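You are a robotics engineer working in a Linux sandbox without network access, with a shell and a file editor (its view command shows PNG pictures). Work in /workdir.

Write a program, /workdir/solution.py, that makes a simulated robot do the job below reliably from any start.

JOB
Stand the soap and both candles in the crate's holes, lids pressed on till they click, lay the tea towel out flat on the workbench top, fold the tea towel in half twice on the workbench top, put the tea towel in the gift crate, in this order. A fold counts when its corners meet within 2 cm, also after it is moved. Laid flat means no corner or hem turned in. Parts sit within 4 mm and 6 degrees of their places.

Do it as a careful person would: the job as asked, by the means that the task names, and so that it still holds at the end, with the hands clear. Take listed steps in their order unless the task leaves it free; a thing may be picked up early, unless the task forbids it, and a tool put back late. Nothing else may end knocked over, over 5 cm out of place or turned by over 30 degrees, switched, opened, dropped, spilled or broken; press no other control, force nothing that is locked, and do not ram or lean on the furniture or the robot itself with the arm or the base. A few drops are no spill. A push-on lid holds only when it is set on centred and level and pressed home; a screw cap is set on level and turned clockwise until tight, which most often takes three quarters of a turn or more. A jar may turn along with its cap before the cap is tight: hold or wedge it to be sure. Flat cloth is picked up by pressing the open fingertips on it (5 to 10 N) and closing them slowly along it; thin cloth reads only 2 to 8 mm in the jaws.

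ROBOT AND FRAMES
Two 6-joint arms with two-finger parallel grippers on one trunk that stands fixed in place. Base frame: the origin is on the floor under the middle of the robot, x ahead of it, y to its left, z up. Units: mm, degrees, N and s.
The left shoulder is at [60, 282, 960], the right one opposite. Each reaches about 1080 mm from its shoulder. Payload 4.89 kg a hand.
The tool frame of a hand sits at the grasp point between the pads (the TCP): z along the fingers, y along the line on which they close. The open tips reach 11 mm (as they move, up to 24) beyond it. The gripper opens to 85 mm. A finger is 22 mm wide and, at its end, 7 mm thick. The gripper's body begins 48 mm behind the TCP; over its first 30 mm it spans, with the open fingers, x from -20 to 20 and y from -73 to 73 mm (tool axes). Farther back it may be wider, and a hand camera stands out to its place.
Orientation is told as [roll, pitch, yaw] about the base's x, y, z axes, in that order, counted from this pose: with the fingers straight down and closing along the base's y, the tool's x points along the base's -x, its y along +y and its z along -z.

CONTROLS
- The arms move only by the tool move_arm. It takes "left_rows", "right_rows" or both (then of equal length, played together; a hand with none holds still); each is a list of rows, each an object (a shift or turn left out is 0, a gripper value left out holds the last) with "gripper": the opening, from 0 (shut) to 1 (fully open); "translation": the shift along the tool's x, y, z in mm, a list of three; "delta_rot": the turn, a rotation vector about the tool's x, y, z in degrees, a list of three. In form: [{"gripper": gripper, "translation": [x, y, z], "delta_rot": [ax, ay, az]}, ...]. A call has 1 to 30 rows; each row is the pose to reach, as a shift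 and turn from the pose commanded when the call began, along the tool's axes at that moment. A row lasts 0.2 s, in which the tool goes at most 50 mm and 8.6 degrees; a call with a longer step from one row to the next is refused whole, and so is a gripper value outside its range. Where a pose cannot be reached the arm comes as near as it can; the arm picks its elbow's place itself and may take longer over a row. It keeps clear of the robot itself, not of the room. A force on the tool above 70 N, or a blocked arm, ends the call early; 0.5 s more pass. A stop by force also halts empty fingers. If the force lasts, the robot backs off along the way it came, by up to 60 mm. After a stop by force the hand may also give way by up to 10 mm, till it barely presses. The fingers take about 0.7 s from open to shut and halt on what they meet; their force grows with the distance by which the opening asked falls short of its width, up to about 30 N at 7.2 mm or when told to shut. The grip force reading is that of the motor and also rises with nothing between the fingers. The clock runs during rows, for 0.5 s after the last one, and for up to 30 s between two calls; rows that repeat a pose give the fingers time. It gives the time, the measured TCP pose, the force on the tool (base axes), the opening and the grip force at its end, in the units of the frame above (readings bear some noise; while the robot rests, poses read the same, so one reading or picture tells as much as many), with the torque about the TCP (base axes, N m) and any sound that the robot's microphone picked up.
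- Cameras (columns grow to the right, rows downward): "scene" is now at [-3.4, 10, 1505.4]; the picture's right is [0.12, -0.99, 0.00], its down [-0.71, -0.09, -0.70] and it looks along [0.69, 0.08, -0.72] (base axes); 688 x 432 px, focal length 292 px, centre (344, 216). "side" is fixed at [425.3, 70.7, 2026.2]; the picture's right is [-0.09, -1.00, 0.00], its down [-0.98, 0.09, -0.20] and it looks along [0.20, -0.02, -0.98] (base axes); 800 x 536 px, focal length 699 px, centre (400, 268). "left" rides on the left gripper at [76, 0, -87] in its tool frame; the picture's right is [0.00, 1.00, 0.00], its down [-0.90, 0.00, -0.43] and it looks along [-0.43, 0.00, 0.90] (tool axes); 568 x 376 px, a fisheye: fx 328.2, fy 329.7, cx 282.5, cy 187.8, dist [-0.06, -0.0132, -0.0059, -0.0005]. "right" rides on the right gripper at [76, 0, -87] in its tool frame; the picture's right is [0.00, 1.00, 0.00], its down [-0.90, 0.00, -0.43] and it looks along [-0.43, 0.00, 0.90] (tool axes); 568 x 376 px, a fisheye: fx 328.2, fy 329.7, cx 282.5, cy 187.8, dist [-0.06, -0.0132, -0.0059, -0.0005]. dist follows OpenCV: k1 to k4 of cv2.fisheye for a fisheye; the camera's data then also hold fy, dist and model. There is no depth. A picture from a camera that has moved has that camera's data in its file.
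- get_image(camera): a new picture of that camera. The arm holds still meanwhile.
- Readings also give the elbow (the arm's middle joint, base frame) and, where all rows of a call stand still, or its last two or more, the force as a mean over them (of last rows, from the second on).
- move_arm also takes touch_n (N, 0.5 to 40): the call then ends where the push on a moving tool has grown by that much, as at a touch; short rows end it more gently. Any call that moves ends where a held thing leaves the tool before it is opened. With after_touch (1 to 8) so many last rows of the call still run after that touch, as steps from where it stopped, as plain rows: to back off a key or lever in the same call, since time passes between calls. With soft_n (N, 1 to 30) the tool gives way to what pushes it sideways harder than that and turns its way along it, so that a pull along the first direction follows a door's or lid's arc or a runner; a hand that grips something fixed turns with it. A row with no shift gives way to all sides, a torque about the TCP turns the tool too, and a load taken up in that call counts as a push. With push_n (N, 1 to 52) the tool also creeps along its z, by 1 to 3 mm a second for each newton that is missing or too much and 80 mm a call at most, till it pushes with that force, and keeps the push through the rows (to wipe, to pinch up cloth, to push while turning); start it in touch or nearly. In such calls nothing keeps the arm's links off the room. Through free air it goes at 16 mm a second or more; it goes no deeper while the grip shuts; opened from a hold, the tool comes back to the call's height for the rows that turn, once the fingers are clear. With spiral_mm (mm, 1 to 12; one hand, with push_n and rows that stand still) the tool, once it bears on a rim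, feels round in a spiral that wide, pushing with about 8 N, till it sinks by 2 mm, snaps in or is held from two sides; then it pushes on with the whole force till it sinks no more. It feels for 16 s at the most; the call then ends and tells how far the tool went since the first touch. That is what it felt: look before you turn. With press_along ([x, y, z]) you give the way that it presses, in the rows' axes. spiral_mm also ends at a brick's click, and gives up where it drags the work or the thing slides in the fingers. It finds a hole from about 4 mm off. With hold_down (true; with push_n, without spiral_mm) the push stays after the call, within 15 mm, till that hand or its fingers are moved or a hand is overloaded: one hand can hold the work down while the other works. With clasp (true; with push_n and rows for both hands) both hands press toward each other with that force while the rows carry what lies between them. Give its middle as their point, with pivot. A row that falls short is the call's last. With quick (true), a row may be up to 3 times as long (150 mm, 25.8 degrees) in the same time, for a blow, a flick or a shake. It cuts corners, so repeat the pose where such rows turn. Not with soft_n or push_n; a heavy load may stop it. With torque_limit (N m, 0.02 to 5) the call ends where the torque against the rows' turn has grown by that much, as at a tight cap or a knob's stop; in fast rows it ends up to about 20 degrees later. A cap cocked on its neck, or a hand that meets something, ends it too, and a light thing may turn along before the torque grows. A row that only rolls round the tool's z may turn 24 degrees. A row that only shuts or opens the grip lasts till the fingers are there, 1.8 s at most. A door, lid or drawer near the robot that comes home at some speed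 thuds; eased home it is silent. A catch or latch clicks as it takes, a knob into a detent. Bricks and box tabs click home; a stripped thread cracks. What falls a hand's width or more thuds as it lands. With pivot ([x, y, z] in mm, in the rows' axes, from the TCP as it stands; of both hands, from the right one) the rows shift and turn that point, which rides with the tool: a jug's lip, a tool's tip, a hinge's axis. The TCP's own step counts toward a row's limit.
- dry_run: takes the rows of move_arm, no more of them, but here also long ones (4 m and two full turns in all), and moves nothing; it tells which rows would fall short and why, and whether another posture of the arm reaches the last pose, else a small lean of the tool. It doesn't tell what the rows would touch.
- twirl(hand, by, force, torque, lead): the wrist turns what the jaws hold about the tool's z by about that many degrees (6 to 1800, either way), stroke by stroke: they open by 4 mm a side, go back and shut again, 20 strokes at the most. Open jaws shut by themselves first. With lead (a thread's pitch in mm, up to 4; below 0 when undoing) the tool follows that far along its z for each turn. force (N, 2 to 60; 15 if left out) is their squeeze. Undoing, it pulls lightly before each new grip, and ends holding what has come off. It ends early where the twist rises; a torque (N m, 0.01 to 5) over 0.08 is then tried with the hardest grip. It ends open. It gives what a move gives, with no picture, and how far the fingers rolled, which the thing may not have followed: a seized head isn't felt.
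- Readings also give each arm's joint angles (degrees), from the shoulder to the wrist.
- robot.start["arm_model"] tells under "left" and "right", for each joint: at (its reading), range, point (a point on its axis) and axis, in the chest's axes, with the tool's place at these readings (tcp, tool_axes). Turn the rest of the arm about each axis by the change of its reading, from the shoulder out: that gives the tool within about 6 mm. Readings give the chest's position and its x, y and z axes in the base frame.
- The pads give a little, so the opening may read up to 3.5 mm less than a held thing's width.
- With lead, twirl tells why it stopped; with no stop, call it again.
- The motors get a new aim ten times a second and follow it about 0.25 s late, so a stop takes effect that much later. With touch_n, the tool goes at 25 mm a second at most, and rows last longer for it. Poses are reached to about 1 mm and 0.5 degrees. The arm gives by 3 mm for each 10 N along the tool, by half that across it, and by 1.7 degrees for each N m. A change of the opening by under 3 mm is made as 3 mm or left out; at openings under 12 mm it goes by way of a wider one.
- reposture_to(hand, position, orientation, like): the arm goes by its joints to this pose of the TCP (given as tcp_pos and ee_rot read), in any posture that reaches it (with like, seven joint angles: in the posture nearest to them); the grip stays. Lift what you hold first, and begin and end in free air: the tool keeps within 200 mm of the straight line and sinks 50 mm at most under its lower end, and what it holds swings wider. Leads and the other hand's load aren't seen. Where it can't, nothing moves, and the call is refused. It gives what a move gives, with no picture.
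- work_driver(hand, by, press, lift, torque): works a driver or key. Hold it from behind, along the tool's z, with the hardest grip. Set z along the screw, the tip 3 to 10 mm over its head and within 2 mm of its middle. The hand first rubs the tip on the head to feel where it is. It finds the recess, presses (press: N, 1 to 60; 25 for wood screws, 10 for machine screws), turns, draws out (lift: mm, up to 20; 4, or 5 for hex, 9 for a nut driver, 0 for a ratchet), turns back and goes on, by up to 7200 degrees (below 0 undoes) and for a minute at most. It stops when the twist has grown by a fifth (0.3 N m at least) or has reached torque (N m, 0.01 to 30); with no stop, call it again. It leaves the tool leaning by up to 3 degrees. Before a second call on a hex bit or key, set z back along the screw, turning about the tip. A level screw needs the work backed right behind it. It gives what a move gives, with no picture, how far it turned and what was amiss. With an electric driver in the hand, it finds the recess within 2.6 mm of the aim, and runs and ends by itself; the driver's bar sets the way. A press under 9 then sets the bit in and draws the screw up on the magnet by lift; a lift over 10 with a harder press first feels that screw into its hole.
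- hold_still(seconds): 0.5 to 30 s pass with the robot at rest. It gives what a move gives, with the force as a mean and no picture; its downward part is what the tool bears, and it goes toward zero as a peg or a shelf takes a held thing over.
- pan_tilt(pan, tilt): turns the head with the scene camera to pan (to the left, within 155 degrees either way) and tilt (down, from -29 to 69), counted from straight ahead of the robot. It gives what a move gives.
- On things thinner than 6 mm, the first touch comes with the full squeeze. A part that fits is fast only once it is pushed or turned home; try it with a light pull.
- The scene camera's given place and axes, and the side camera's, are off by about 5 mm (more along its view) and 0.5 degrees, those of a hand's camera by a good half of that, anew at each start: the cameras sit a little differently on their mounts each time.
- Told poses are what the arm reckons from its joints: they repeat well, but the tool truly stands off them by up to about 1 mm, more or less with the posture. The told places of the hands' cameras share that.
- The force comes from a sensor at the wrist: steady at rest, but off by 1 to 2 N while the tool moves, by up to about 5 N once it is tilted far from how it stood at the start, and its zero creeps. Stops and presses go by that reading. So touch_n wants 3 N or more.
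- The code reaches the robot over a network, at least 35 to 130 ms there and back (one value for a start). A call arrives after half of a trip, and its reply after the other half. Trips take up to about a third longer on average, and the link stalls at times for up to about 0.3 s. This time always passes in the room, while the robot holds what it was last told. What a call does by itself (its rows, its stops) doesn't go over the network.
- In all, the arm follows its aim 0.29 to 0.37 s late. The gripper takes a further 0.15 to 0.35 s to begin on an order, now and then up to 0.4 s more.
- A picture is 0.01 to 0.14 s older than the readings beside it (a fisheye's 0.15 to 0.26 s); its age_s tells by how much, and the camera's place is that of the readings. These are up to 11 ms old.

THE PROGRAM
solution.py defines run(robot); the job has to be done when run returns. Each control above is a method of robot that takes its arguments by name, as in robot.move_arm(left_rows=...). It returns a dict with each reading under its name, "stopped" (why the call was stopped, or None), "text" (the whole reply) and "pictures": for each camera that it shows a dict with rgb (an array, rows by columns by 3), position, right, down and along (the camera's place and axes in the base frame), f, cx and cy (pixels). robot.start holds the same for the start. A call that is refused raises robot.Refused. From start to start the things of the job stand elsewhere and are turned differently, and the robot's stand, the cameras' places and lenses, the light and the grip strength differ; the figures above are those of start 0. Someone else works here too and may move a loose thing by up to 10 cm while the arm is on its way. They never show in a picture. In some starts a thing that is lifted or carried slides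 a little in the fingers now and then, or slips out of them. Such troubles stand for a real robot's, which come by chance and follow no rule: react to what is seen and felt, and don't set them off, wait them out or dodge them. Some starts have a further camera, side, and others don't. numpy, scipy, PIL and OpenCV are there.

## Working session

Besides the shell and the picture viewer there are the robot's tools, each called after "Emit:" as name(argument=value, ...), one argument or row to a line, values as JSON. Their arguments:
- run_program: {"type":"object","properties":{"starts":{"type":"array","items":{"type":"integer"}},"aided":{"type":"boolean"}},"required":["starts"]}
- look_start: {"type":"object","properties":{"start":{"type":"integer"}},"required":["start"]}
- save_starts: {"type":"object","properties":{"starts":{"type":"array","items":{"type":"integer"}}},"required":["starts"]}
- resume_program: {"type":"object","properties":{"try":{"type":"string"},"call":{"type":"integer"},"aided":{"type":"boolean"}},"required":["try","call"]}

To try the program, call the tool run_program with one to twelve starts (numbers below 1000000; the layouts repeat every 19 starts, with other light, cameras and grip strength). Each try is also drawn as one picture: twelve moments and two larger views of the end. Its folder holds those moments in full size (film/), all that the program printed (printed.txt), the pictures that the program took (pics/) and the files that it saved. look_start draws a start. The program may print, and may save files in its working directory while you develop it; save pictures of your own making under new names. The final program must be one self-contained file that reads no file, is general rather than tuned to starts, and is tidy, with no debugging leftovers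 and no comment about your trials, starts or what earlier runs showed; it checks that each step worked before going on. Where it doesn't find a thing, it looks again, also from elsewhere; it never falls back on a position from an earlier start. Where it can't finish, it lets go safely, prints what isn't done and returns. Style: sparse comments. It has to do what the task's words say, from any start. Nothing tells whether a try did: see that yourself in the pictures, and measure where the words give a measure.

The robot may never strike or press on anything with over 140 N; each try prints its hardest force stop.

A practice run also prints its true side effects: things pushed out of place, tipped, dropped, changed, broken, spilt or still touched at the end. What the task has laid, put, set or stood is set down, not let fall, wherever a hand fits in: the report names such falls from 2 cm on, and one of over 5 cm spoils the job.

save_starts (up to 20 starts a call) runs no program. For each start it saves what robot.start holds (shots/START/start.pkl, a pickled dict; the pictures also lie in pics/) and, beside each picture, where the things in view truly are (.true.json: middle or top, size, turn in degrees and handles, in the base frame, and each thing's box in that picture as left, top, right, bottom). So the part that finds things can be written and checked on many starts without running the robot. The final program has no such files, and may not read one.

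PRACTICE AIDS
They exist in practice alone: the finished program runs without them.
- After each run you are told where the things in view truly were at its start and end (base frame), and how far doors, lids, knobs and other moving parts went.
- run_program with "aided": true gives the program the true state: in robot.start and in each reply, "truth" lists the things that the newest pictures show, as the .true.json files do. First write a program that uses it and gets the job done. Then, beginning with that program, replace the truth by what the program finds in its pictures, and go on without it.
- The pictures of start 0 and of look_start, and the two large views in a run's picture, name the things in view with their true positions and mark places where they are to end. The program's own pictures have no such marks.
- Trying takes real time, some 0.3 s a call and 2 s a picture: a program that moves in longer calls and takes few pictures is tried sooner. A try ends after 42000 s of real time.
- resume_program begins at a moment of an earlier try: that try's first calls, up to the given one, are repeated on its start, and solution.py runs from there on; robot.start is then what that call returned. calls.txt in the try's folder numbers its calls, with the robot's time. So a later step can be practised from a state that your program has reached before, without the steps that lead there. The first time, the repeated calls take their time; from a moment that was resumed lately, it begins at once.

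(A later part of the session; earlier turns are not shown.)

```bash
cd /workdir; cat > dev/lg.sh <<'E'
for d in "$@"; do echo == $d; grep -v "STATE\| room \| slid" runs/$d/log.txt | sed 's/\.0\b//g; s/, /,/g' | cut -c1-${W:-150} | tail -n ${N:-60}; done
E
bash dev/lg.sh $(cd runs; ls -d 019_*)
```

```text
== 019_start0
103 c45 TW trail [[194,142,174],[155,305,1],[163,56,34],[157,95,458]] 0.1 460
110 c49 take left [173,304] False 0 20 [[-18,2]]
112 c51 take left [155.1,305.8] True 0 20 [[1,-0]]
119 c53 pinched {'left': 2}
134 c57 span 523.5 True [[-0,-6,-0],[-0,7,1]] [1.7,2.3]
138 c60 TW diag [[159,366,136],[173,730,289],[170,551,138],[152,161,335]] 0.1 364
144 c62 TW laid [[126,240,9],[301,602,1],[127,426,2],[284,39,48]] 0.4 75
144 c62 known [('right',False),('left',False)]
154 c67 apex right [([18,2],True)]
156 c69 take right [128,242.6] True 0 0 [[1,0]]
163 c71 pinched {'right': 2.3}
171 c74 span 386.8 True [[-0,-4,-0],[-1,4,0]] [1.7,2.3]
174 c76 span 387.3 True [[-1,-3,-0],[-0,3,-1]] [1.7,2.3]
174 c77 HELD {'left': (0,20),'right': (0,0)} 387.3
174 c77 TROUBLE the hands are not on a long edge
174 c78 TW trouble [[185,173,357],[176,597,293],[153,608,97],[156,184,71]] 0.2 363
192 c86 TW start [[232,166,15],[196,606,1],[208,629,1],[198,184,1]] 0.3 41
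192 c86 [[274,172]]
196 c88 take right [273.7,171.7] True 0 0 [[0,2]]
203 c90 pinched {'right': 2}
217 c96 TW hang [[162,306,575],[172,289,104],[151,362,18],[168,272,298]] 0.1 575
217 c96 end [147,330,6]
233 c101 TW trail [[160,118,453],[137,166,1],[154,349,3],[188,107,173]] 0.2 453
240 c105 take left [155.8,345.5] True 0 10 [[-0,-1]]
247 c107 pinched {'left': 2.6}
264 c111 span 566.2 True [[-0,-5,0],[-0,4,-0]] [2.6,2]
267 c114 TW diag [[176,187,327],[180,605,134],[165,792,375],[183,412,158]] 0.1 375
275 c117 TW laid [[307,25,36],[115,434,1],[293,629,85],[161,251,5]] 0.4 85
275 c117 known [('right',False),('left',False)]
286 c122 apex right [([56,36],True)]
288 c124 take right [165.7,254.6] True 0 0 [[1,-1]]
295 c126 pinched {'right': 2.3}
302 c129 span 373.6 True [[-0,-3,-0],[-0,4,-1]] [2.6,2]
305 c131 span 372 True [[0,-2,-0],[-1,3,-1]] [2.6,2]
306 c132 HELD {'left': (0,10),'right': (0,0)} 372
306 c132 TROUBLE the hands are not on a long edge
306 c133 TW trouble [[173,148,104],[135,359,187],[159,599,368],[181,179,367]] 0.2 369
323 c141 TW start [[242,141,5],[190,371,1],[211,612,5],[213,162,2]] 0.3 51
323 c141 [[211,160]]
326 c143 take right [203.7,604.8] False 0 0 []
333 c145 pinched {'right': 3.3}
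348 c151 TW hang [[193,352,45],[178,359,318],[173,311,596],[267,354,161]] 0.1 603
348 c151 end [191,330,34]
362 c155 TW trail [[192,340,11],[165,208,176],[175,121,447],[253,107,9]] 0.1 454
371 c159 take left [196.1,335] True 15 20 [[-5,-3]]
372 c161 take left [190.7,332.1] True 15 20 [[1,0]]
379 c163 pinched {'left': 2.3}
394 c167 span 532.6 True [[-1,-5,-1],[-1,6,-1]] [2.3,3.3]
398 c170 TW diag [[165,764,381],[226,364,180],[171,172,364],[166,565,143]] 0.2 381
404 c172 TW laid [[288,633,91],[228,261,3],[295,51,83],[127,423,2]] 0.3 92
404 c172 known [('left',True)]
414 c177 apex left [([23,-39],True)]
417 c179 take left [132.6,406.3] True 0 0 [[1,-0]]
423 c181 pinched {'left': 2.3}
431 c184 span 373.7 True [[-0,-3,-0],[-1,3,-1]] [2.3,3.3]
434 c186 span 372.8 True [[-0,-2,0],[-0,3,-1]] [2.3,3.3]
434 c187 HELD {'right': (0,0),'left': (0,0)} 372.8
434 c187 TROUBLE the hands are not on a long edge
434 c188 TW trouble [[148,618,85],[218,282,136],[170,172,365],[179,589,369]] 0.2 377
452 c195 END 42044 [([212,164],False),([305,281],False),([301,583],False),([186,607],True)]
== 019_start11
64 c31 TW start [[237,54,1],[362,126,1],[218,136,35],[103,28,1]] 0.2 65
64 c31 [[376,121],[102,30]]
64 c31 no pose [102.2,30.1] [1,0]
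65 c32 no pose [311.5,141] [-0.1,-1]
70 c35 take right [225.4,140.2] False 0 30 []
82 c37 pinched {'right': 8.7}
95 c44 TW start [[219,386,1],[341,462,1],[209,490,35],[88,356,1]] 0.2 57
95 c44 [[348,474],[87,355]]
102 c46 take right [347.7,473.9] True -45 -30 [[-10,-3]]
112 c49 take right [337.9,471] True 0 -40 [[1,-0]]
123 c51 pinched {'right': 6.4}
141 c57 TW hang [[152,310,111],[208,332,456],[196,328,464],[166,406,124]] 0.1 570
141 c57 end [159,330,86]
156 c61 TW trail [[219,294,9],[203,128,257],[184,120,252],[100,324,8]] 0.1 370
164 c65 take left [99.6,321.9] False 0 0 []
171 c67 pinched {'left': 2.5}
183 c70 span 468.4 True [[1,-2,0],[1,3,-0]] [2.5,2.8]
188 c73 span 471.4 True [[1,-4,1],[1,4,0]] [2.5,2.8]
192 c76 TW diag [[190,586,86],[167,214,246],[185,244,238],[168,690,369]] 0.2 369
192 c76 HELD {'right': (0,-40),'left': (0,0)} 471.4
197 c78 TW before [[355,492,53],[354,112,203],[364,148,204],[331,590,336]] 0.2 336
207 c81 TW down [[295,500,9],[84,150,1],[154,148,9],[16,584,24]] 0.6 28
218 c85 TW flat [[294,502,9],[82,150,1],[154,146,2],[46,586,8]] 0.6 25
224 c88 END 92625 [([20,117],False),([32,95],True),([300,507],True),([38,594],False)]
== 019_start14
64 c31 TW start [[260,98,1],[350,206,1],[234,192,23],[130,46,1]] 0.2 69
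64 c31 [[129,47]]
67 c33 take right [129.4,46.7] True 45 -40 [[3,3]]
77 c35 pinched {'right': 6.4}
89 c40 TW hang [[144,328,327],[222,386,65],[204,316,143],[184,312,565]] 0.1 577
89 c40 end [231,330,30]
105 c44 TW trail [[164,162,189],[116,338,1],[216,142,1],[178,118,419]] 0.2 430
113 c48 take left [165.5,344] False 0 0 []
123 c50 pinched {'left': 6}
139 c54 span 525.3 True [[-1,-7,-0],[0,6,-0]] [2.8,2.8]
142 c57 TW diag [[122,370,160],[138,736,336],[170,590,157],[174,188,334]] 0.2 370
149 c59 TW laid [[98,262,16],[270,624,41],[150,476,1],[306,76,49]] 0.4 79
149 c59 known [('right',False)]
160 c64 apex right [([-20,33],True)]
163 c66 take right [90.3,285.6] True 0 0 [[3,-2]]
168 c68 pinched {'right': 2.8}
177 c71 span 398.4 True [[-0,-4,-1],[0,4,-0]] [2.8,2.8]
182 c74 span 397.6 True [[-2,-3,0],[0,3,-0]] [2.8,2.8]
186 c76 HELD {'left': (0,0),'right': (0,0)} 397.6
186 c76 TROUBLE the hands are not on a long edge
186 c77 TW trouble [[170,194,373],[138,604,335],[212,638,109],[166,202,84]] 0.1 373
203 c85 TW start [[198,180,25],[180,598,3],[238,632,1],[228,202,1]] 0.3 56
203 c85 []
207 c87 take right [173.1,617.2] False 0 0 []
218 c89 pinched {'right': 7.6}
232 c95 TW hang [[154,308,154],[182,310,571],[148,212,357],[186,416,63]] 0.1 586
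232 c95 end [187,330,6]
249 c100 TW trail [[100,182,34],[176,120,450],[114,140,222],[164,316,5]] 0.1 466
257 c104 take left [165.6,317.1] True 0 0 [[-1,-1]]
263 c106 pinched {'left': 3.2}
278 c110 span 532 True [[-0,-6,-0],[0,5,0]] [3.2,3.2]
281 c113 TW diag [[162,556,159],[172,186,341],[148,348,176],[174,752,350]] 0.2 376
288 c115 TW laid [[108,470,1],[302,70,57],[164,232,1],[304,634,62]] 0.4 87
288 c115 known [('left',True)]
298 c120 apex left [([4,5],True)]
301 c122 take left [114,464] True 0 0 [[1,-2]]
307 c124 pinched {'left': 2.8}
316 c127 span 421.4 True [[0,-5,0],[-0,3,-0]] [2.8,3.2]
321 c130 span 420.3 True [[-1,-4,-0],[-0,3,0]] [2.8,3.2]
325 c132 HELD {'right': (0,0),'left': (0,0)} 420.3
330 c134 TW before [[336,598,314],[344,160,307],[328,140,68],[350,584,56]] 0.2 329
339 c137 TW down [[28,592,4],[44,160,3],[274,122,1],[292,590,1]] 0.8 30
350 c141 TW flat [[28,602,1],[56,156,3],[274,122,1],[292,590,1]] 0.8 24
357 c144 END 129229 [([10,158],True),([276,121],True),([304,600],False),([30,612],True)]
== 019_start17
68 c32 TW start [[230,67,1],[356,140,1],[212,156,32],[112,40,1]] 0.2 74
68 c32 [[109,41],[364,143]]
72 c34 take right [109.1,41.2] True -30 40 [[0,1]]
78 c36 pinched {'right': 2.9}
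92 c42 TW hang [[166,305,329],[164,331,70],[196,392,175],[162,330,606]] 0.1 606
92 c42 end [167,330,92]
105 c46 TW trail [[194,112,132],[122,381,1],[298,121,1],[166,139,400]] 0.3 400
113 c50 take left [119.4,383.3] True 0 0 [[0,-1]]
120 c52 pinched {'left': 2.5}
134 c56 span 522.5 True [[0,-8,0],[0,8,-0]] [2.5,2.9]
138 c59 TW diag [[128,343,159],[170,743,371],[150,544,127],[164,185,382]] 0.2 382
144 c61 TW laid [[116,238,12],[296,631,80],[112,434,1],[288,86,94]] 0.4 94
144 c61 known [('right',False),('left',False)]
154 c66 apex right [([-5,-1],True)]
156 c68 take right [105.4,252.6] True 0 0 []
156 c68 TROUBLE the towel is not where it was
156 c69 TW trouble [[110,251,13],[298,632,81],[104,459,1],[346,95,2]] 0.5 81
168 c76 TW start [[110,251,13],[316,638,4],[104,459,1],[346,95,2]] 0.6 30
168 c76 [[106,251],[343,91],[104,462]]
171 c78 take right [106.4,250.8] True 0 0 []
171 c78 TROUBLE the towel is not where it was
171 c79 TW trouble [[110,251,13],[316,638,4],[104,459,1],[346,95,2]] 0.6 30
176 c83 TW start [[110,251,13],[316,638,4],[104,459,1],[346,95,2]] 0.6 30
176 c83 [[106,251],[343,90],[104,462]]
179 c85 take right [104.4,459] False 0 0 []
179 c85 TROUBLE the towel is not where it was
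179 c86 TW trouble [[110,251,13],[316,638,4],[104,459,1],[346,95,2]] 0.6 30
184 c89 END 85273 [([106,251],True),([344,90],True),([104,462],True)]
== 019_start4
37 c19 TW start [[240,121,1],[382,159,1],[268,203,29],[116,129,1]] 0.2 72
37 c19 [[399,132],[116,131]]
40 c21 take right [115.8,130.8] True -15 40 [[-0,2]]
48 c23 pinched {'right': 2.1}
62 c29 TW hang [[68,321,334],[250,308,53],[200,341,141],[186,304,608]] 0.1 608
62 c29 end [237,330,66]
76 c33 TW trail [[146,195,147],[262,321,3],[210,273,3],[178,113,427]] 0.2 427
86 c37 take left [265.3,321.9] True -15 -10 [[-3,-1]]
94 c39 pinched {'left': 2.8}
109 c43 span 531.1 True [[-1,-5,-1],[-0,6,1]] [2.8,2.1]
113 c46 TW diag [[154,355,147],[178,740,350],[112,537,139],[172,159,366]] 0.2 373
120 c48 TW laid [[144,246,15],[304,624,59],[98,428,1],[300,52,88]] 0.4 89
120 c48 known [('right',False),('left',True)]
130 c53 apex right [([39,6],True)]
132 c55 take right [149.4,258.6] True 0 0 []
132 c55 TROUBLE the towel is not where it was
132 c56 TW trouble [[152,260,15],[304,624,58],[82,468,1],[386,146,5]] 0.5 69
145 c63 TW start [[152,260,15],[314,640,1],[82,468,1],[386,146,5]] 0.5 36
145 c63 [[150,257],[371,130],[83,468]]
148 c65 take right [150.1,256.6] True 0 0 []
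148 c65 TROUBLE the towel is not where it was
148 c66 TW trouble [[152,260,15],[314,640,1],[82,468,1],[386,146,5]] 0.5 36
153 c70 TW start [[152,260,15],[314,640,1],[82,468,1],[386,146,5]] 0.5 36
153 c70 [[150,257],[83,468]]
156 c72 take right [84.6,467] False 0 0 [[-2,2]]
162 c74 pinched {'right': 2.4}
175 c79 TW hang [[158,394,53],[212,350,295],[180,310,604],[146,282,145]] 0.1 604
175 c79 end [151,330,6]
191 c84 TW trail [[198,297,7],[208,172,173],[184,123,483],[202,82,21]] 0.1 483
199 c88 take left [173,310.8] True 0 0 [[-0,0]]
204 c90 pinched {'left': 3.1}
220 c94 span 536.1 True [[-0,-5,0],[-0,5,0]] [3.1,2.4]
223 c97 TW diag [[170,747,347],[170,379,129],[178,171,371],[180,573,158]] 0.1 374
230 c99 TW laid [[300,627,58],[102,259,1],[300,61,91],[150,449,5]] 0.4 91
230 c99 known [('right',False),('left',False)]
241 c104 apex right [([-5,28],True)]
243 c106 take right [105.3,277.4] True 0 0 [[0,-0]]
254 c108 pinched {'right': 2.8}
262 c111 span 384.2 True [[-0,-3,-0],[0,3,1]] [3.1,2.8]
268 c114 span 385.6 True [[-0,-3,-0],[-0,3,1]] [3.1,2.8]
272 c116 HELD {'left': (0,0),'right': (0,0)} 385.6
272 c116 TROUBLE the hands are not on a long edge
272 c117 TW trouble [[168,596,349],[178,172,364],[164,180,79],[110,523,136]] 0.2 376
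289 c124 END 46979 [([218,170],False),([218,622],False)]
== 019_start8
65 c32 TW start [[213,128,1],[301,246,1],[174,206,28],[98,54,1]] 0.2 68
65 c32 [[313,243],[93,51]]
69 c34 take right [93.3,50.6] True 15 -40 [[2,2]]
76 c36 pinched {'right': 2.1}
87 c41 TW hang [[121,372,289],[109,354,25],[229,384,130],[177,322,566]] 0.1 580
87 c41 end [111,330,30]
102 c45 TW trail [[175,206,136],[115,328,2],[279,140,1],[176,134,421]] 0.1 433
110 c49 take left [115,326.9] False 0 0 []
117 c51 pinched {'left': 8.4}
132 c55 span 538 True [[0,-5,-0],[-0,6,0]] [7.6,2.1]
135 c58 TW diag [[229,414,149],[153,748,377],[156,578,116],[170,200,344]] 0.2 385
142 c60 TW laid [[164,286,16],[280,618,82],[112,440,1],[301,70,56]] 0.4 94
142 c60 known [('right',False)]
153 c65 apex right [([53,70],True)]
156 c67 take right [162.7,309.4] True 0 0 [[1,-3]]
161 c69 pinched {'right': 2.7}
168 c72 span 358 True [[0,-3,-0],[-1,4,1]] [7.6,2.3]
173 c75 span 358.5 True [[-0,-4,-0],[-0,4,0]] [7.6,2.3]
177 c77 HELD {'left': (0,0),'right': (0,0)} 358.5
177 c77 TROUBLE the hands are not on a long edge
177 c78 TW trouble [[185,174,361],[157,564,387],[115,348,181],[180,216,81]] 0.2 388
194 c86 TW start [[204,174,17],[189,572,2],[163,326,1],[224,196,1]] 0.2 53
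194 c86 [[159,324]]
197 c88 take right [158.7,323.9] True 0 0 [[2,1]]
213 c90 pinched {'right': 8}
225 c95 TW hang [[156,264,408],[131,322,299],[159,298,399],[218,392,297]] 0.1 571
225 c95 end [133,330,300]
239 c99 TW trail [[169,122,1],[118,272,1],[144,144,1],[223,316,33]] 0.2 155
256 c106 take right [213.2,329] False 0 0 []
263 c108 pinched {'right': 5.2}
279 c114 TW hang [[239,308,349],[227,428,89],[120,250,186],[146,318,586]] 0.1 598
279 c114 end [245,330,30]
293 c118 TW trail [[211,76,203],[170,330,21],[165,94,28],[146,138,449]] 0.1 458
302 c122 take left [164.7,326.8] False 0 0 []
308 c124 pinched {'left': 2.3}
321 c127 span 496.9 True [[0,-4,0],[-0,5,0]] [2.3,3.6]
327 c130 span 514.3 True [[0,-6,0],[-0,6,0]] [2.3,3.6]
333 c133 span 517.7 True [[0,-6,0],[-0,6,-0]] [2.3,3.6]
336 c136 TW diag [[161,336,162],[177,730,368],[155,544,133],[142,194,369]] 0.1 376
343 c138 TW laid [[147,222,10],[299,618,72],[111,428,1],[267,84,74]] 0.4 85
343 c138 known []
353 c143 apex right [([26,-9],True)]
356 c145 take right [136.4,240.5] True 0 0 []
356 c145 TROUBLE the towel is not where it was
356 c146 TW trouble [[139,242,8],[300,618,72],[99,458,1],[311,114,44]] 0.5 77
368 c153 TW start [[139,242,8],[348,626,1],[99,458,1],[332,120,55]] 0.5 55
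368 c153 [[137,239],[96,459]]
371 c155 take right [97.4,456] False 0 0 []
371 c155 TROUBLE the towel is not where it was
371 c156 TW trouble [[139,242,8],[348,626,1],[99,458,1],[332,120,55]] 0.5 55
376 c159 END 84904 [([136,239],True),([354,91],False),([344,624],False),([95,458],True)]
```

```bash
cd /workdir && ls && wc -l src/* dev/exp_common.py && cat src/a_geom.py src/b_motion.py
```

```text
__pycache__
dev
pics
runs
shots
solution.py
src
start0
viz
   82 src/a_geom.py
  306 src/b_motion.py
  165 src/c_camera.py
  263 src/d_sight.py
  380 src/e_parts.py
  171 src/f_cloth.py
  287 src/g_towel.py
   77 dev/exp_common.py
 1731 total
import copy
import math

import cv2
import numpy as np
from scipy import ndimage, optimize
from scipy.spatial.transform import Rotation

HANDS = ("left", "right")
SIDE = {"left": 1.0, "right": -1.0}
OTHER = {"left": "right", "right": "left"}
UP = np.array([0.0, 0.0, 1.0])
FINGERS_DOWN = np.diag([-1.0, 1.0, -1.0])
FULL_GAP = 85.0
GRIP = 20.0
BENCH_TOP = 740.0
CAMERA_AT = np.array([76.0, 0.0, -87.0])
CAMERA_AXIS = np.array([-0.4307, 0.0, 0.9025])


class Trouble(Exception):
    """A step did not work."""


def unit(v):
    v = np.asarray(v, float)
    return v / max(np.linalg.norm(v), 1e-9)


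def dist(a, b):
    return float(np.linalg.norm(np.asarray(a, float) - np.asarray(b, float)))


def heading(deg):
    return np.array([math.cos(math.radians(deg)), math.sin(math.radians(deg))])


def bearing(v):
    return math.degrees(math.atan2(v[1], v[0]))


def wrap(deg, period=360.0):
    return (deg + period / 2) % period - period / 2


def normal(v):
    return np.array([-v[1], v[0]])


def at(xy, z):
    return np.array([xy[0], xy[1], z], float)


def turned(axis, deg):
    return Rotation.from_rotvec(unit(axis) * math.radians(deg)).as_matrix()


def tool(yaw=0.0, pitch=0.0, roll=0.0):
    """Fingers down; pitch swings them toward heading(yaw), roll to the left of it."""
    return Rotation.from_euler("ZYX", [yaw, -pitch, roll], degrees=True).as_matrix() @ FINGERS_DOWN


def stood_up(r):
    """The nearest turn of the hand with the fingers straight down."""
    axis = np.cross(r[:, 2], -UP)
    return turned(axis, math.degrees(math.atan2(np.linalg.norm(axis), -r[2, 2]))) @ r


def angle_between(r0, r1):
    return math.degrees(math.acos(np.clip((np.trace(r0.T @ r1) - 1) / 2, -1, 1)))


def tip_reach(gap):
    """How far the fingertips stand beyond the TCP at an opening."""
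    return 24.0 - 57.0 * (1 - math.sqrt(1 - (max(gap / 2 - 5.5, 0) / 57.0) ** 2))


def tips_on(point, r, gap):
    """The TCP at which the lowest edge of the fingertips lies on a point."""
    return np.asarray(point, float) - tip_reach(gap) * r[:, 2] + 11 * r[:, 0] * np.clip(r[2, 0] / 0.15, -1, 1)


# ---------------------------------------------------------------- arms

def arm_posture(hand, p, r):
    """For one or many poses: spheres that cover the arm, elbow up; the wrist's roll; whether it gets there."""
    s = SIDE[hand]
    x, y, z = np.moveaxis(r, -1, 0)
    wrist = p - 242.0 * z
    base = np.array([60.0, 420.0 * s, 960.0]) + 0 * wrist
    d = wrist - base
    rho = np.hypot(d[..., :1], d[..., 1:2])
    phi = np.arctan2(d[..., 1:2], d[..., :1]) + s * np.arcsin(134.5 / np.maximum(rho, 135))
    ahead = np.concatenate([np.cos(phi), np.sin(phi), 0 * phi], -1)
    out = s * np.cross(UP, ahead)
    link = s * np.cross(z, out)
    size = np.linalg.norm(link, axis=-1, keepdims=True)
    link = link / np.maximum(size, 1e-6)
    knuckle = wrist - 100.0 * link
    run, rise = ((knuckle - base) * ahead).sum(-1, keepdims=True), (knuckle - base)[..., 2:]
    c = (run ** 2 + rise ** 2 - 425.0 ** 2 - 392.2 ** 2) / (2 * 425.0 * 392.2)
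    lift = np.arctan2(rise, run) + np.arctan2(392.2 * np.sqrt(np.maximum(1 - c ** 2, 0)), 425.0 + 392.2 * c)
    elbow = base + 425.0 * (np.cos(lift) * ahead + np.sin(lift) * UP)
    spin = np.degrees(np.arctan2((np.cross(x, link) * z).sum(-1), -(link * x).sum(-1)))
    links = [(base - 138 * out, elbow - 138 * out, 62, 9), (elbow - 158 * out, elbow - 7 * out, 65, 4),
             (elbow - 7 * out, knuckle + 127 * out, 45, 14), (knuckle + 148 * out, knuckle, 53, 6),
             (knuckle - 15 * link, wrist, 48, 5), (wrist - 15 * z, p - 130 * z, 46, 5),
             (p - 92 * z - 40 * y, p - 92 * z + 40 * y, 32, 5), (p - 62 * z - 52 * y, p - 62 * z + 52 * y, 21, 8),
             (p - 108 * z + 40 * x, p - 100 * z + 84 * x, 25, 4)]
    centres = np.concatenate([np.linspace(a, b, n, axis=-2) for a, b, _, n in links], -2)
    radii = np.concatenate([np.full(n, float(radius)) for _, _, radius, n in links])
    reached = ((rho > 170) & (size > 0.25) & (c > -0.9) & (c < 0.95))[..., 0] & (abs(spin) < 168)
    return centres, radii, spin, reached


def apart(centres, radii, others):
    """Least distance between two arms, from the middle of the forearms on."""
    centres, radii, others = centres[..., 19:, :], radii[19:], others[19:]
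    squares = ((centres ** 2).sum(-1)[..., None] + (others ** 2).sum(-1) - 2 * centres @ others.T).clip(0)
    return (np.sqrt(squares) - radii[:, None] - radii).min((-1, -2)) - 15


class Bench:
    """The workbench and the furniture around it, as boxes along the base's axes."""

    DEPTH, WIDTH = 459.0, 1180.0

    def __init__(self, front, right, top):
        self.front, self.right, self.top = front, right, top
        self.back, self.left = front + self.DEPTH, right + self.WIDTH
        self.ledge = front + 368
        f, r, l, z = front, right, self.left, top
        self.boxes = np.array([
            [f - 8, r - 10, z - 40, f + 600, l + 10, z],
            [f - 54, r - 900, 0, f + 600, r - 25, 2200],
            [f - 85, r - 900, 0, f, r - 150, 2200],
            [f - 50, l + 12, 0, f + 600, l + 130, 2400],
            [f + 368, r + 125, z, f + 600, l - 125, z + 115],
            [f + 390, r, z, f + 600, l, z + 230],
            [f + 420, r, z, f + 600, l, 2400],
            [f + 288, r + 80, z + 505, f + 600, l - 80, z + 900]])
        self.loose = []

    def gap(self, centres, radii):
        squares = np.inf
        for box in self.boxes:
            outside = np.maximum(np.maximum(box[:3] - centres, centres - box[3:]), 0)
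            squares = np.minimum(squares, np.einsum("...i,...i", outside, outside))
        gaps = np.sqrt(squares)
        low = centres[..., 2] < self.top + 180
        for solid in self.loose if low.any() else ():
            gaps[low] = np.minimum(gaps[low], solid.gap(centres[low]))
        return (gaps - radii).min(-1)


class Arms:
    """Moves the hands to poses in the base frame and keeps the arms off the furniture."""

    def __init__(self, robot):
        self.robot = robot
        self.state = robot.start
        self.bench = None
        self.mounts = {}
        self.clicks = 0

    def call(self, name, **arguments):
        try:
            self.state = getattr(self.robot, name)(**arguments)
        except self.robot.Refused as refusal:
            raise Trouble(f"{name} was refused: {refusal}") from refusal
        self.clicks += any(sound in str(self.state.get("heard")) for sound in ("snap", "click"))
        return self.state

    def pos(self, hand):
        return np.array(self.state[hand + "_tcp_pos"], float)

    def rot(self, hand):
        return Rotation.from_euler("xyz", self.state[hand + "_ee_rot"], degrees=True).as_matrix() @ FINGERS_DOWN

    def pose(self, hand):
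        return self.pos(hand), self.rot(hand)

    def gap(self, hand):
        return float(self.state[hand + "_finger_gap"])

    def force(self, hand):
        return np.array(self.state[hand + "_wrist_force"], float)

    def room(self, hand, p, r, other=None):
        """For one or many poses: the arm's distance from the furniture, and from the other arm at its pose."""
        centres, radii, _, reached = arm_posture(hand, p, r)
        least = self.bench.gap(centres, radii)
        if other is not None:
            least = np.minimum(least, apart(centres, radii, arm_posture(OTHER[hand], *other[:2])[0]))
        return np.where(reached, least, -1000.0)

    def clearance(self, poses):
        return min(float(self.room(hand, np.asarray(p, float), r, poses.get(OTHER[hand], self.pose(OTHER[hand]))))
                   for hand, (p, r, *_) in poses.items())

    def plan(self, waypoints, step=45.0, swing=8.0, start=None):
        """Rows of poses through waypoints, each a dict of hand: (position, rotation[, gap])."""
        hands = {hand for w in waypoints for hand in w}
        now = {hand: (start[hand][:2] if start and hand in start else self.pose(hand)) for hand in hands}
        rows = []
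        for w in waypoints:
            legs = {}
            for hand in hands:
                p0, r0 = now[hand]
                p1, r1, *gap = w.get(hand, now[hand])
                legs[hand] = (p0, np.asarray(p1, float), r0, *self.swing_and_spin(hand, p0, r0, p1, r1), gap)
                now[hand] = (np.asarray(p1, float), r1)
            n = max(max(dist(p0, p1) / step, math.hypot(np.linalg.norm(lean), spin) / swing)
                    for p0, p1, _, lean, spin, _ in legs.values())
            n = max(1, math.ceil(n))
            for f in np.arange(1, n + 1) / n:
                rows.append({hand: (p0 + f * (p1 - p0),
                                    Rotation.from_rotvec(f * lean, degrees=True).as_matrix() @ r0
                                    @ turned(UP, f * spin), *gap)
                             for hand, (p0, p1, r0, lean, spin, gap) in legs.items()})
        return rows

    @staticmethod
    def swing_and_spin(hand, p0, r0, p1, r1):
        """Splits a turn into a lean of the fingers and a roll that stays in the wrist's range."""
        axis = np.cross(r0[:, 2], r1[:, 2])
        lean = unit(axis) * math.degrees(math.atan2(np.linalg.norm(axis), r0[:, 2] @ r1[:, 2]))
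        rest = (Rotation.from_rotvec(lean, degrees=True).as_matrix() @ r0).T @ r1
        spin = math.degrees(math.atan2(rest[1, 0], rest[0, 0]))
        needed = arm_posture(hand, np.asarray(p1, float), r1)[2] - arm_posture(hand, p0, r0)[2]
        return lean, spin + 360 * round((needed - spin) / 360)

    def bend(self, rows, free_end=False):
        """Leans and turns the hands about their fingertips, as little as keeps the arms clear; None if nothing does."""
        start = {hand: self.pose(hand) for hand in rows[0]}
        rows = [dict(row) for row in (start, *rows) for _ in range(2)]
        for hand in sorted(start, reverse=True):
            others = [self.pose(OTHER[hand]) if len(start) == 1 else row["right"] if hand == "left" else None
                      for row in rows]
            least = min(11.0, self.clearance({hand: start[hand]}) - 1)
            if not free_end:
                least = min(least, max(self.room(hand, *rows[-1][hand][:2], others[-1]) - 1, 0.0))
            for beam in (100, 900):
                path = self.lean_along(hand, [row[hand] for row in rows], others, least, beam, free_end)
                if path:
                    break
            else:
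                return None
            for row, pose in zip(rows, path):
                row[hand] = (*pose, *row[hand][2:])
        return [row for last, row in zip([start, *rows], rows)
                if any(dist(last[hand][0], row[hand][0]) + angle_between(last[hand][1], row[hand][1]) > 0.1
                       for hand in row)] or rows[-1:]

    def lean_along(self, hand, poses, others, least, beam, free_end):
        """The cheapest walk over a lattice of leans and turns, a step at the most from pose to pose."""
        shape, spacing = (15, 15, 7), np.array([8.0, 8.0, 15.0])
        cells = np.indices(shape).reshape(3, -1).T - np.array(shape) // 2
        turns = (Rotation.from_rotvec(cells * spacing * [1, 1, 0], degrees=True)
                 * Rotation.from_rotvec(cells * spacing * [0, 0, 1], degrees=True)).as_matrix()
        effort = np.linalg.norm(cells * spacing, axis=1)
        change = 14.0 * abs(np.indices((3, 3, 3)) - 1).sum(0)

        def leaned(pose, k):
            r = turns[k] @ pose[1]
            return pose[0] + GRIP * (pose[1][:, 2] - r[..., 2]), r

        totals = [np.where(effort == 0, 0.0, 1e9)]
        for pose, other in zip(poses, others):
            cost = effort + ndimage.grey_erosion(totals[-1].reshape(shape), structure=-change, mode="nearest").ravel()
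            tried = np.argsort(cost)[:min(beam, (cost < 1e9).sum())]
            room = self.room(hand, *leaned(pose, tried), other)
            if not (room >= least).any():
                return None
            totals.append(np.full(len(cells), 1e9))
            totals[-1][tried] = np.where(room >= least, cost[tried] + 3 * (25 - room.clip(0, 25)), 1e9)
        k = np.argmin(totals[-1] if free_end else effort)
        if totals[-1][k] >= 1e9:
            return None
        path = []
        for pose, total in zip(poses[::-1], totals[-2::-1]):
            path.append(leaned(pose, k))
            steps = abs(cells - cells[k])
            k = np.argmin(np.where(steps.max(1) <= 1, total + 14.0 * steps.sum(1), np.inf))
        return path[::-1]

    def play(self, rows, **options):
        """Plays rows of poses; returns why they were stopped, if they were."""
        for first in range(0, len(rows), 30):
            arguments = {}
            for hand in rows[0]:
                p0, r0 = self.pose(hand)
                arguments[hand + "_rows"] = []
                for row in rows[first:first + 30]:
                    p, r, *gap = row[hand]
                    entry = {"translation": (r0.T @ (p - p0)).tolist(),
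                             "delta_rot": Rotation.from_matrix(r0.T @ r).as_rotvec(degrees=True).tolist()}
                    if gap:
                        entry["gripper"] = min(1.0, gap[0] / FULL_GAP)
                    arguments[hand + "_rows"].append(entry)
            stopped = self.call("move_arm", **arguments, **options)["stopped"]
            if stopped:
                return stopped
        return None

    def is_clear(self, rows, margin):
        ends = [self.clearance(poses) for poses in ({hand: self.pose(hand) for hand in rows[0]}, rows[-1])]
        least = min(margin, ends[0] - 1, max(ends[1] - 1, 0.0))
        return all(self.clearance(row) >= least for row in rows)

    def move(self, *waypoints, step=45.0, swing=8.0, settle=0, **options):
        rows = self.plan(waypoints, step, swing)
        if not self.is_clear(rows, 2.0):
            raise Trouble("the way is not clear")
        return self.play(rows + rows[-1:] * settle, **options)

    def route(self, goal, step=45.0):
        """Rows through free air to the poses, if need be by way of the open space over the bench's front."""
        bench = self.bench
        detours = [[]]
        for back, height, upright in ((130, 200, False), (130, 260, True), (20, 300, True), (-90, 330, True)):
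            legs = []
            for poses in ({hand: self.pose(hand) for hand in goal}, goal):
                legs.append({hand: ([min(p[0], bench.front + back), max(p[1], bench.right + 130) if upright else p[1],
                                     max(p[2], bench.top + height)], stood_up(r) if upright else r)
                             for hand, (p, r, *_) in poses.items()})
            detours += [legs[:1], legs[1:], legs]
        for margin in (16.0, 9.0):
            for detour in detours:
                rows = self.plan([*detour, goal], step)
                if self.is_clear(rows, margin):
                    return rows
        for detour in detours[0], detours[3]:
            rows = self.bend(self.plan([*detour, goal], step)) if self.clearance(goal) > 0 else None
            if rows is not None:
                return self.plan(rows, step)
        return None

    def travel(self, goal, step=45.0, settle=0):
        rows = self.route(goal, step)
        if rows is None:
            raise Trouble("no clear way was found")
        stopped = self.play(rows + rows[-1:] * settle)
        if stopped:
            raise Trouble(stopped)

    def lower(self, hand, by, touch, step=4.0, **options):
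        """Straight down, till the hand meets something; tells whether it did."""
        p, r = self.pose(hand)
        return self.play(self.plan([{hand: (p - by * UP, r)}], step), touch_n=touch, **options) is not None

    def press(self, hand, force, rows=6, **options):
        self.call("move_arm", **{hand + "_rows": [{}] * rows}, push_n=force,
                  press_along=(self.rot(hand).T @ -UP).tolist(), **options)

    def rise(self, hand, by, step=30.0):
        """Up, and toward the robot where the ledge is in the way."""
        p, r = self.pose(hand)
        for back in (0.0, 0.3, 0.7):
            rows = self.plan([{hand: (p + [-back * by, 0, by], r)}], step)
            if self.is_clear(rows, 2.0) and self.clearance(rows[-1]) > 0:
                return self.play(rows)
        return self.play(self.plan([{hand: (p - by * r[:, 2], r)}], step))

    def fingers(self, gaps, **options):
        """Plays finger openings, a list for each hand, with the hands where they are."""
        return self.call("move_arm", **{hand + "_rows": [{"gripper": min(1.0, float(g) / FULL_GAP)} for g in gs]
                                        for hand, gs in gaps.items()}, **options)["stopped"]

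    def shot(self, camera):
        data = self.robot.get_image(camera=camera)["pictures"][camera]
        return Shot(data, {hand: self.pose(hand) for hand in HANDS}, {hand: self.gap(hand) for hand in HANDS},
                    camera if camera in HANDS else None, self.mounts.get(camera))

    def look(self, hand, target, away, yaw=0.0, spread=45, gap=FULL_GAP):
        """A picture of a point from that far away, from as straight above it as the room allows."""
        sight = turned([0, 1, 0], 13 if gap < 40 else 0) @ CAMERA_AXIS
        turns = [(tool(yaw + dy, pitch, roll), abs(dy)) for dy in range(-spread, spread + 1, 15)
                 for pitch in (-22, -11, -2, 8, 18, 28) for roll in (0, -12, 12, -24, 24, -36, 36)]
        turns.sort(key=lambda turn: math.degrees(math.acos(-(turn[0] @ sight)[2])) + 0.3 * turn[1])
        for r, _ in turns:
            p = np.asarray(target, float) - r @ (CAMERA_AT + away * sight)
            if self.clearance({hand: (p, r)}) > 16 and self.route({hand: (p, r)}) is not None:
                self.travel({hand: (p, r, gap)}, settle=3 if abs(gap - self.gap(hand)) < 5 else 5)
                return self.shot(hand)
        return None
```

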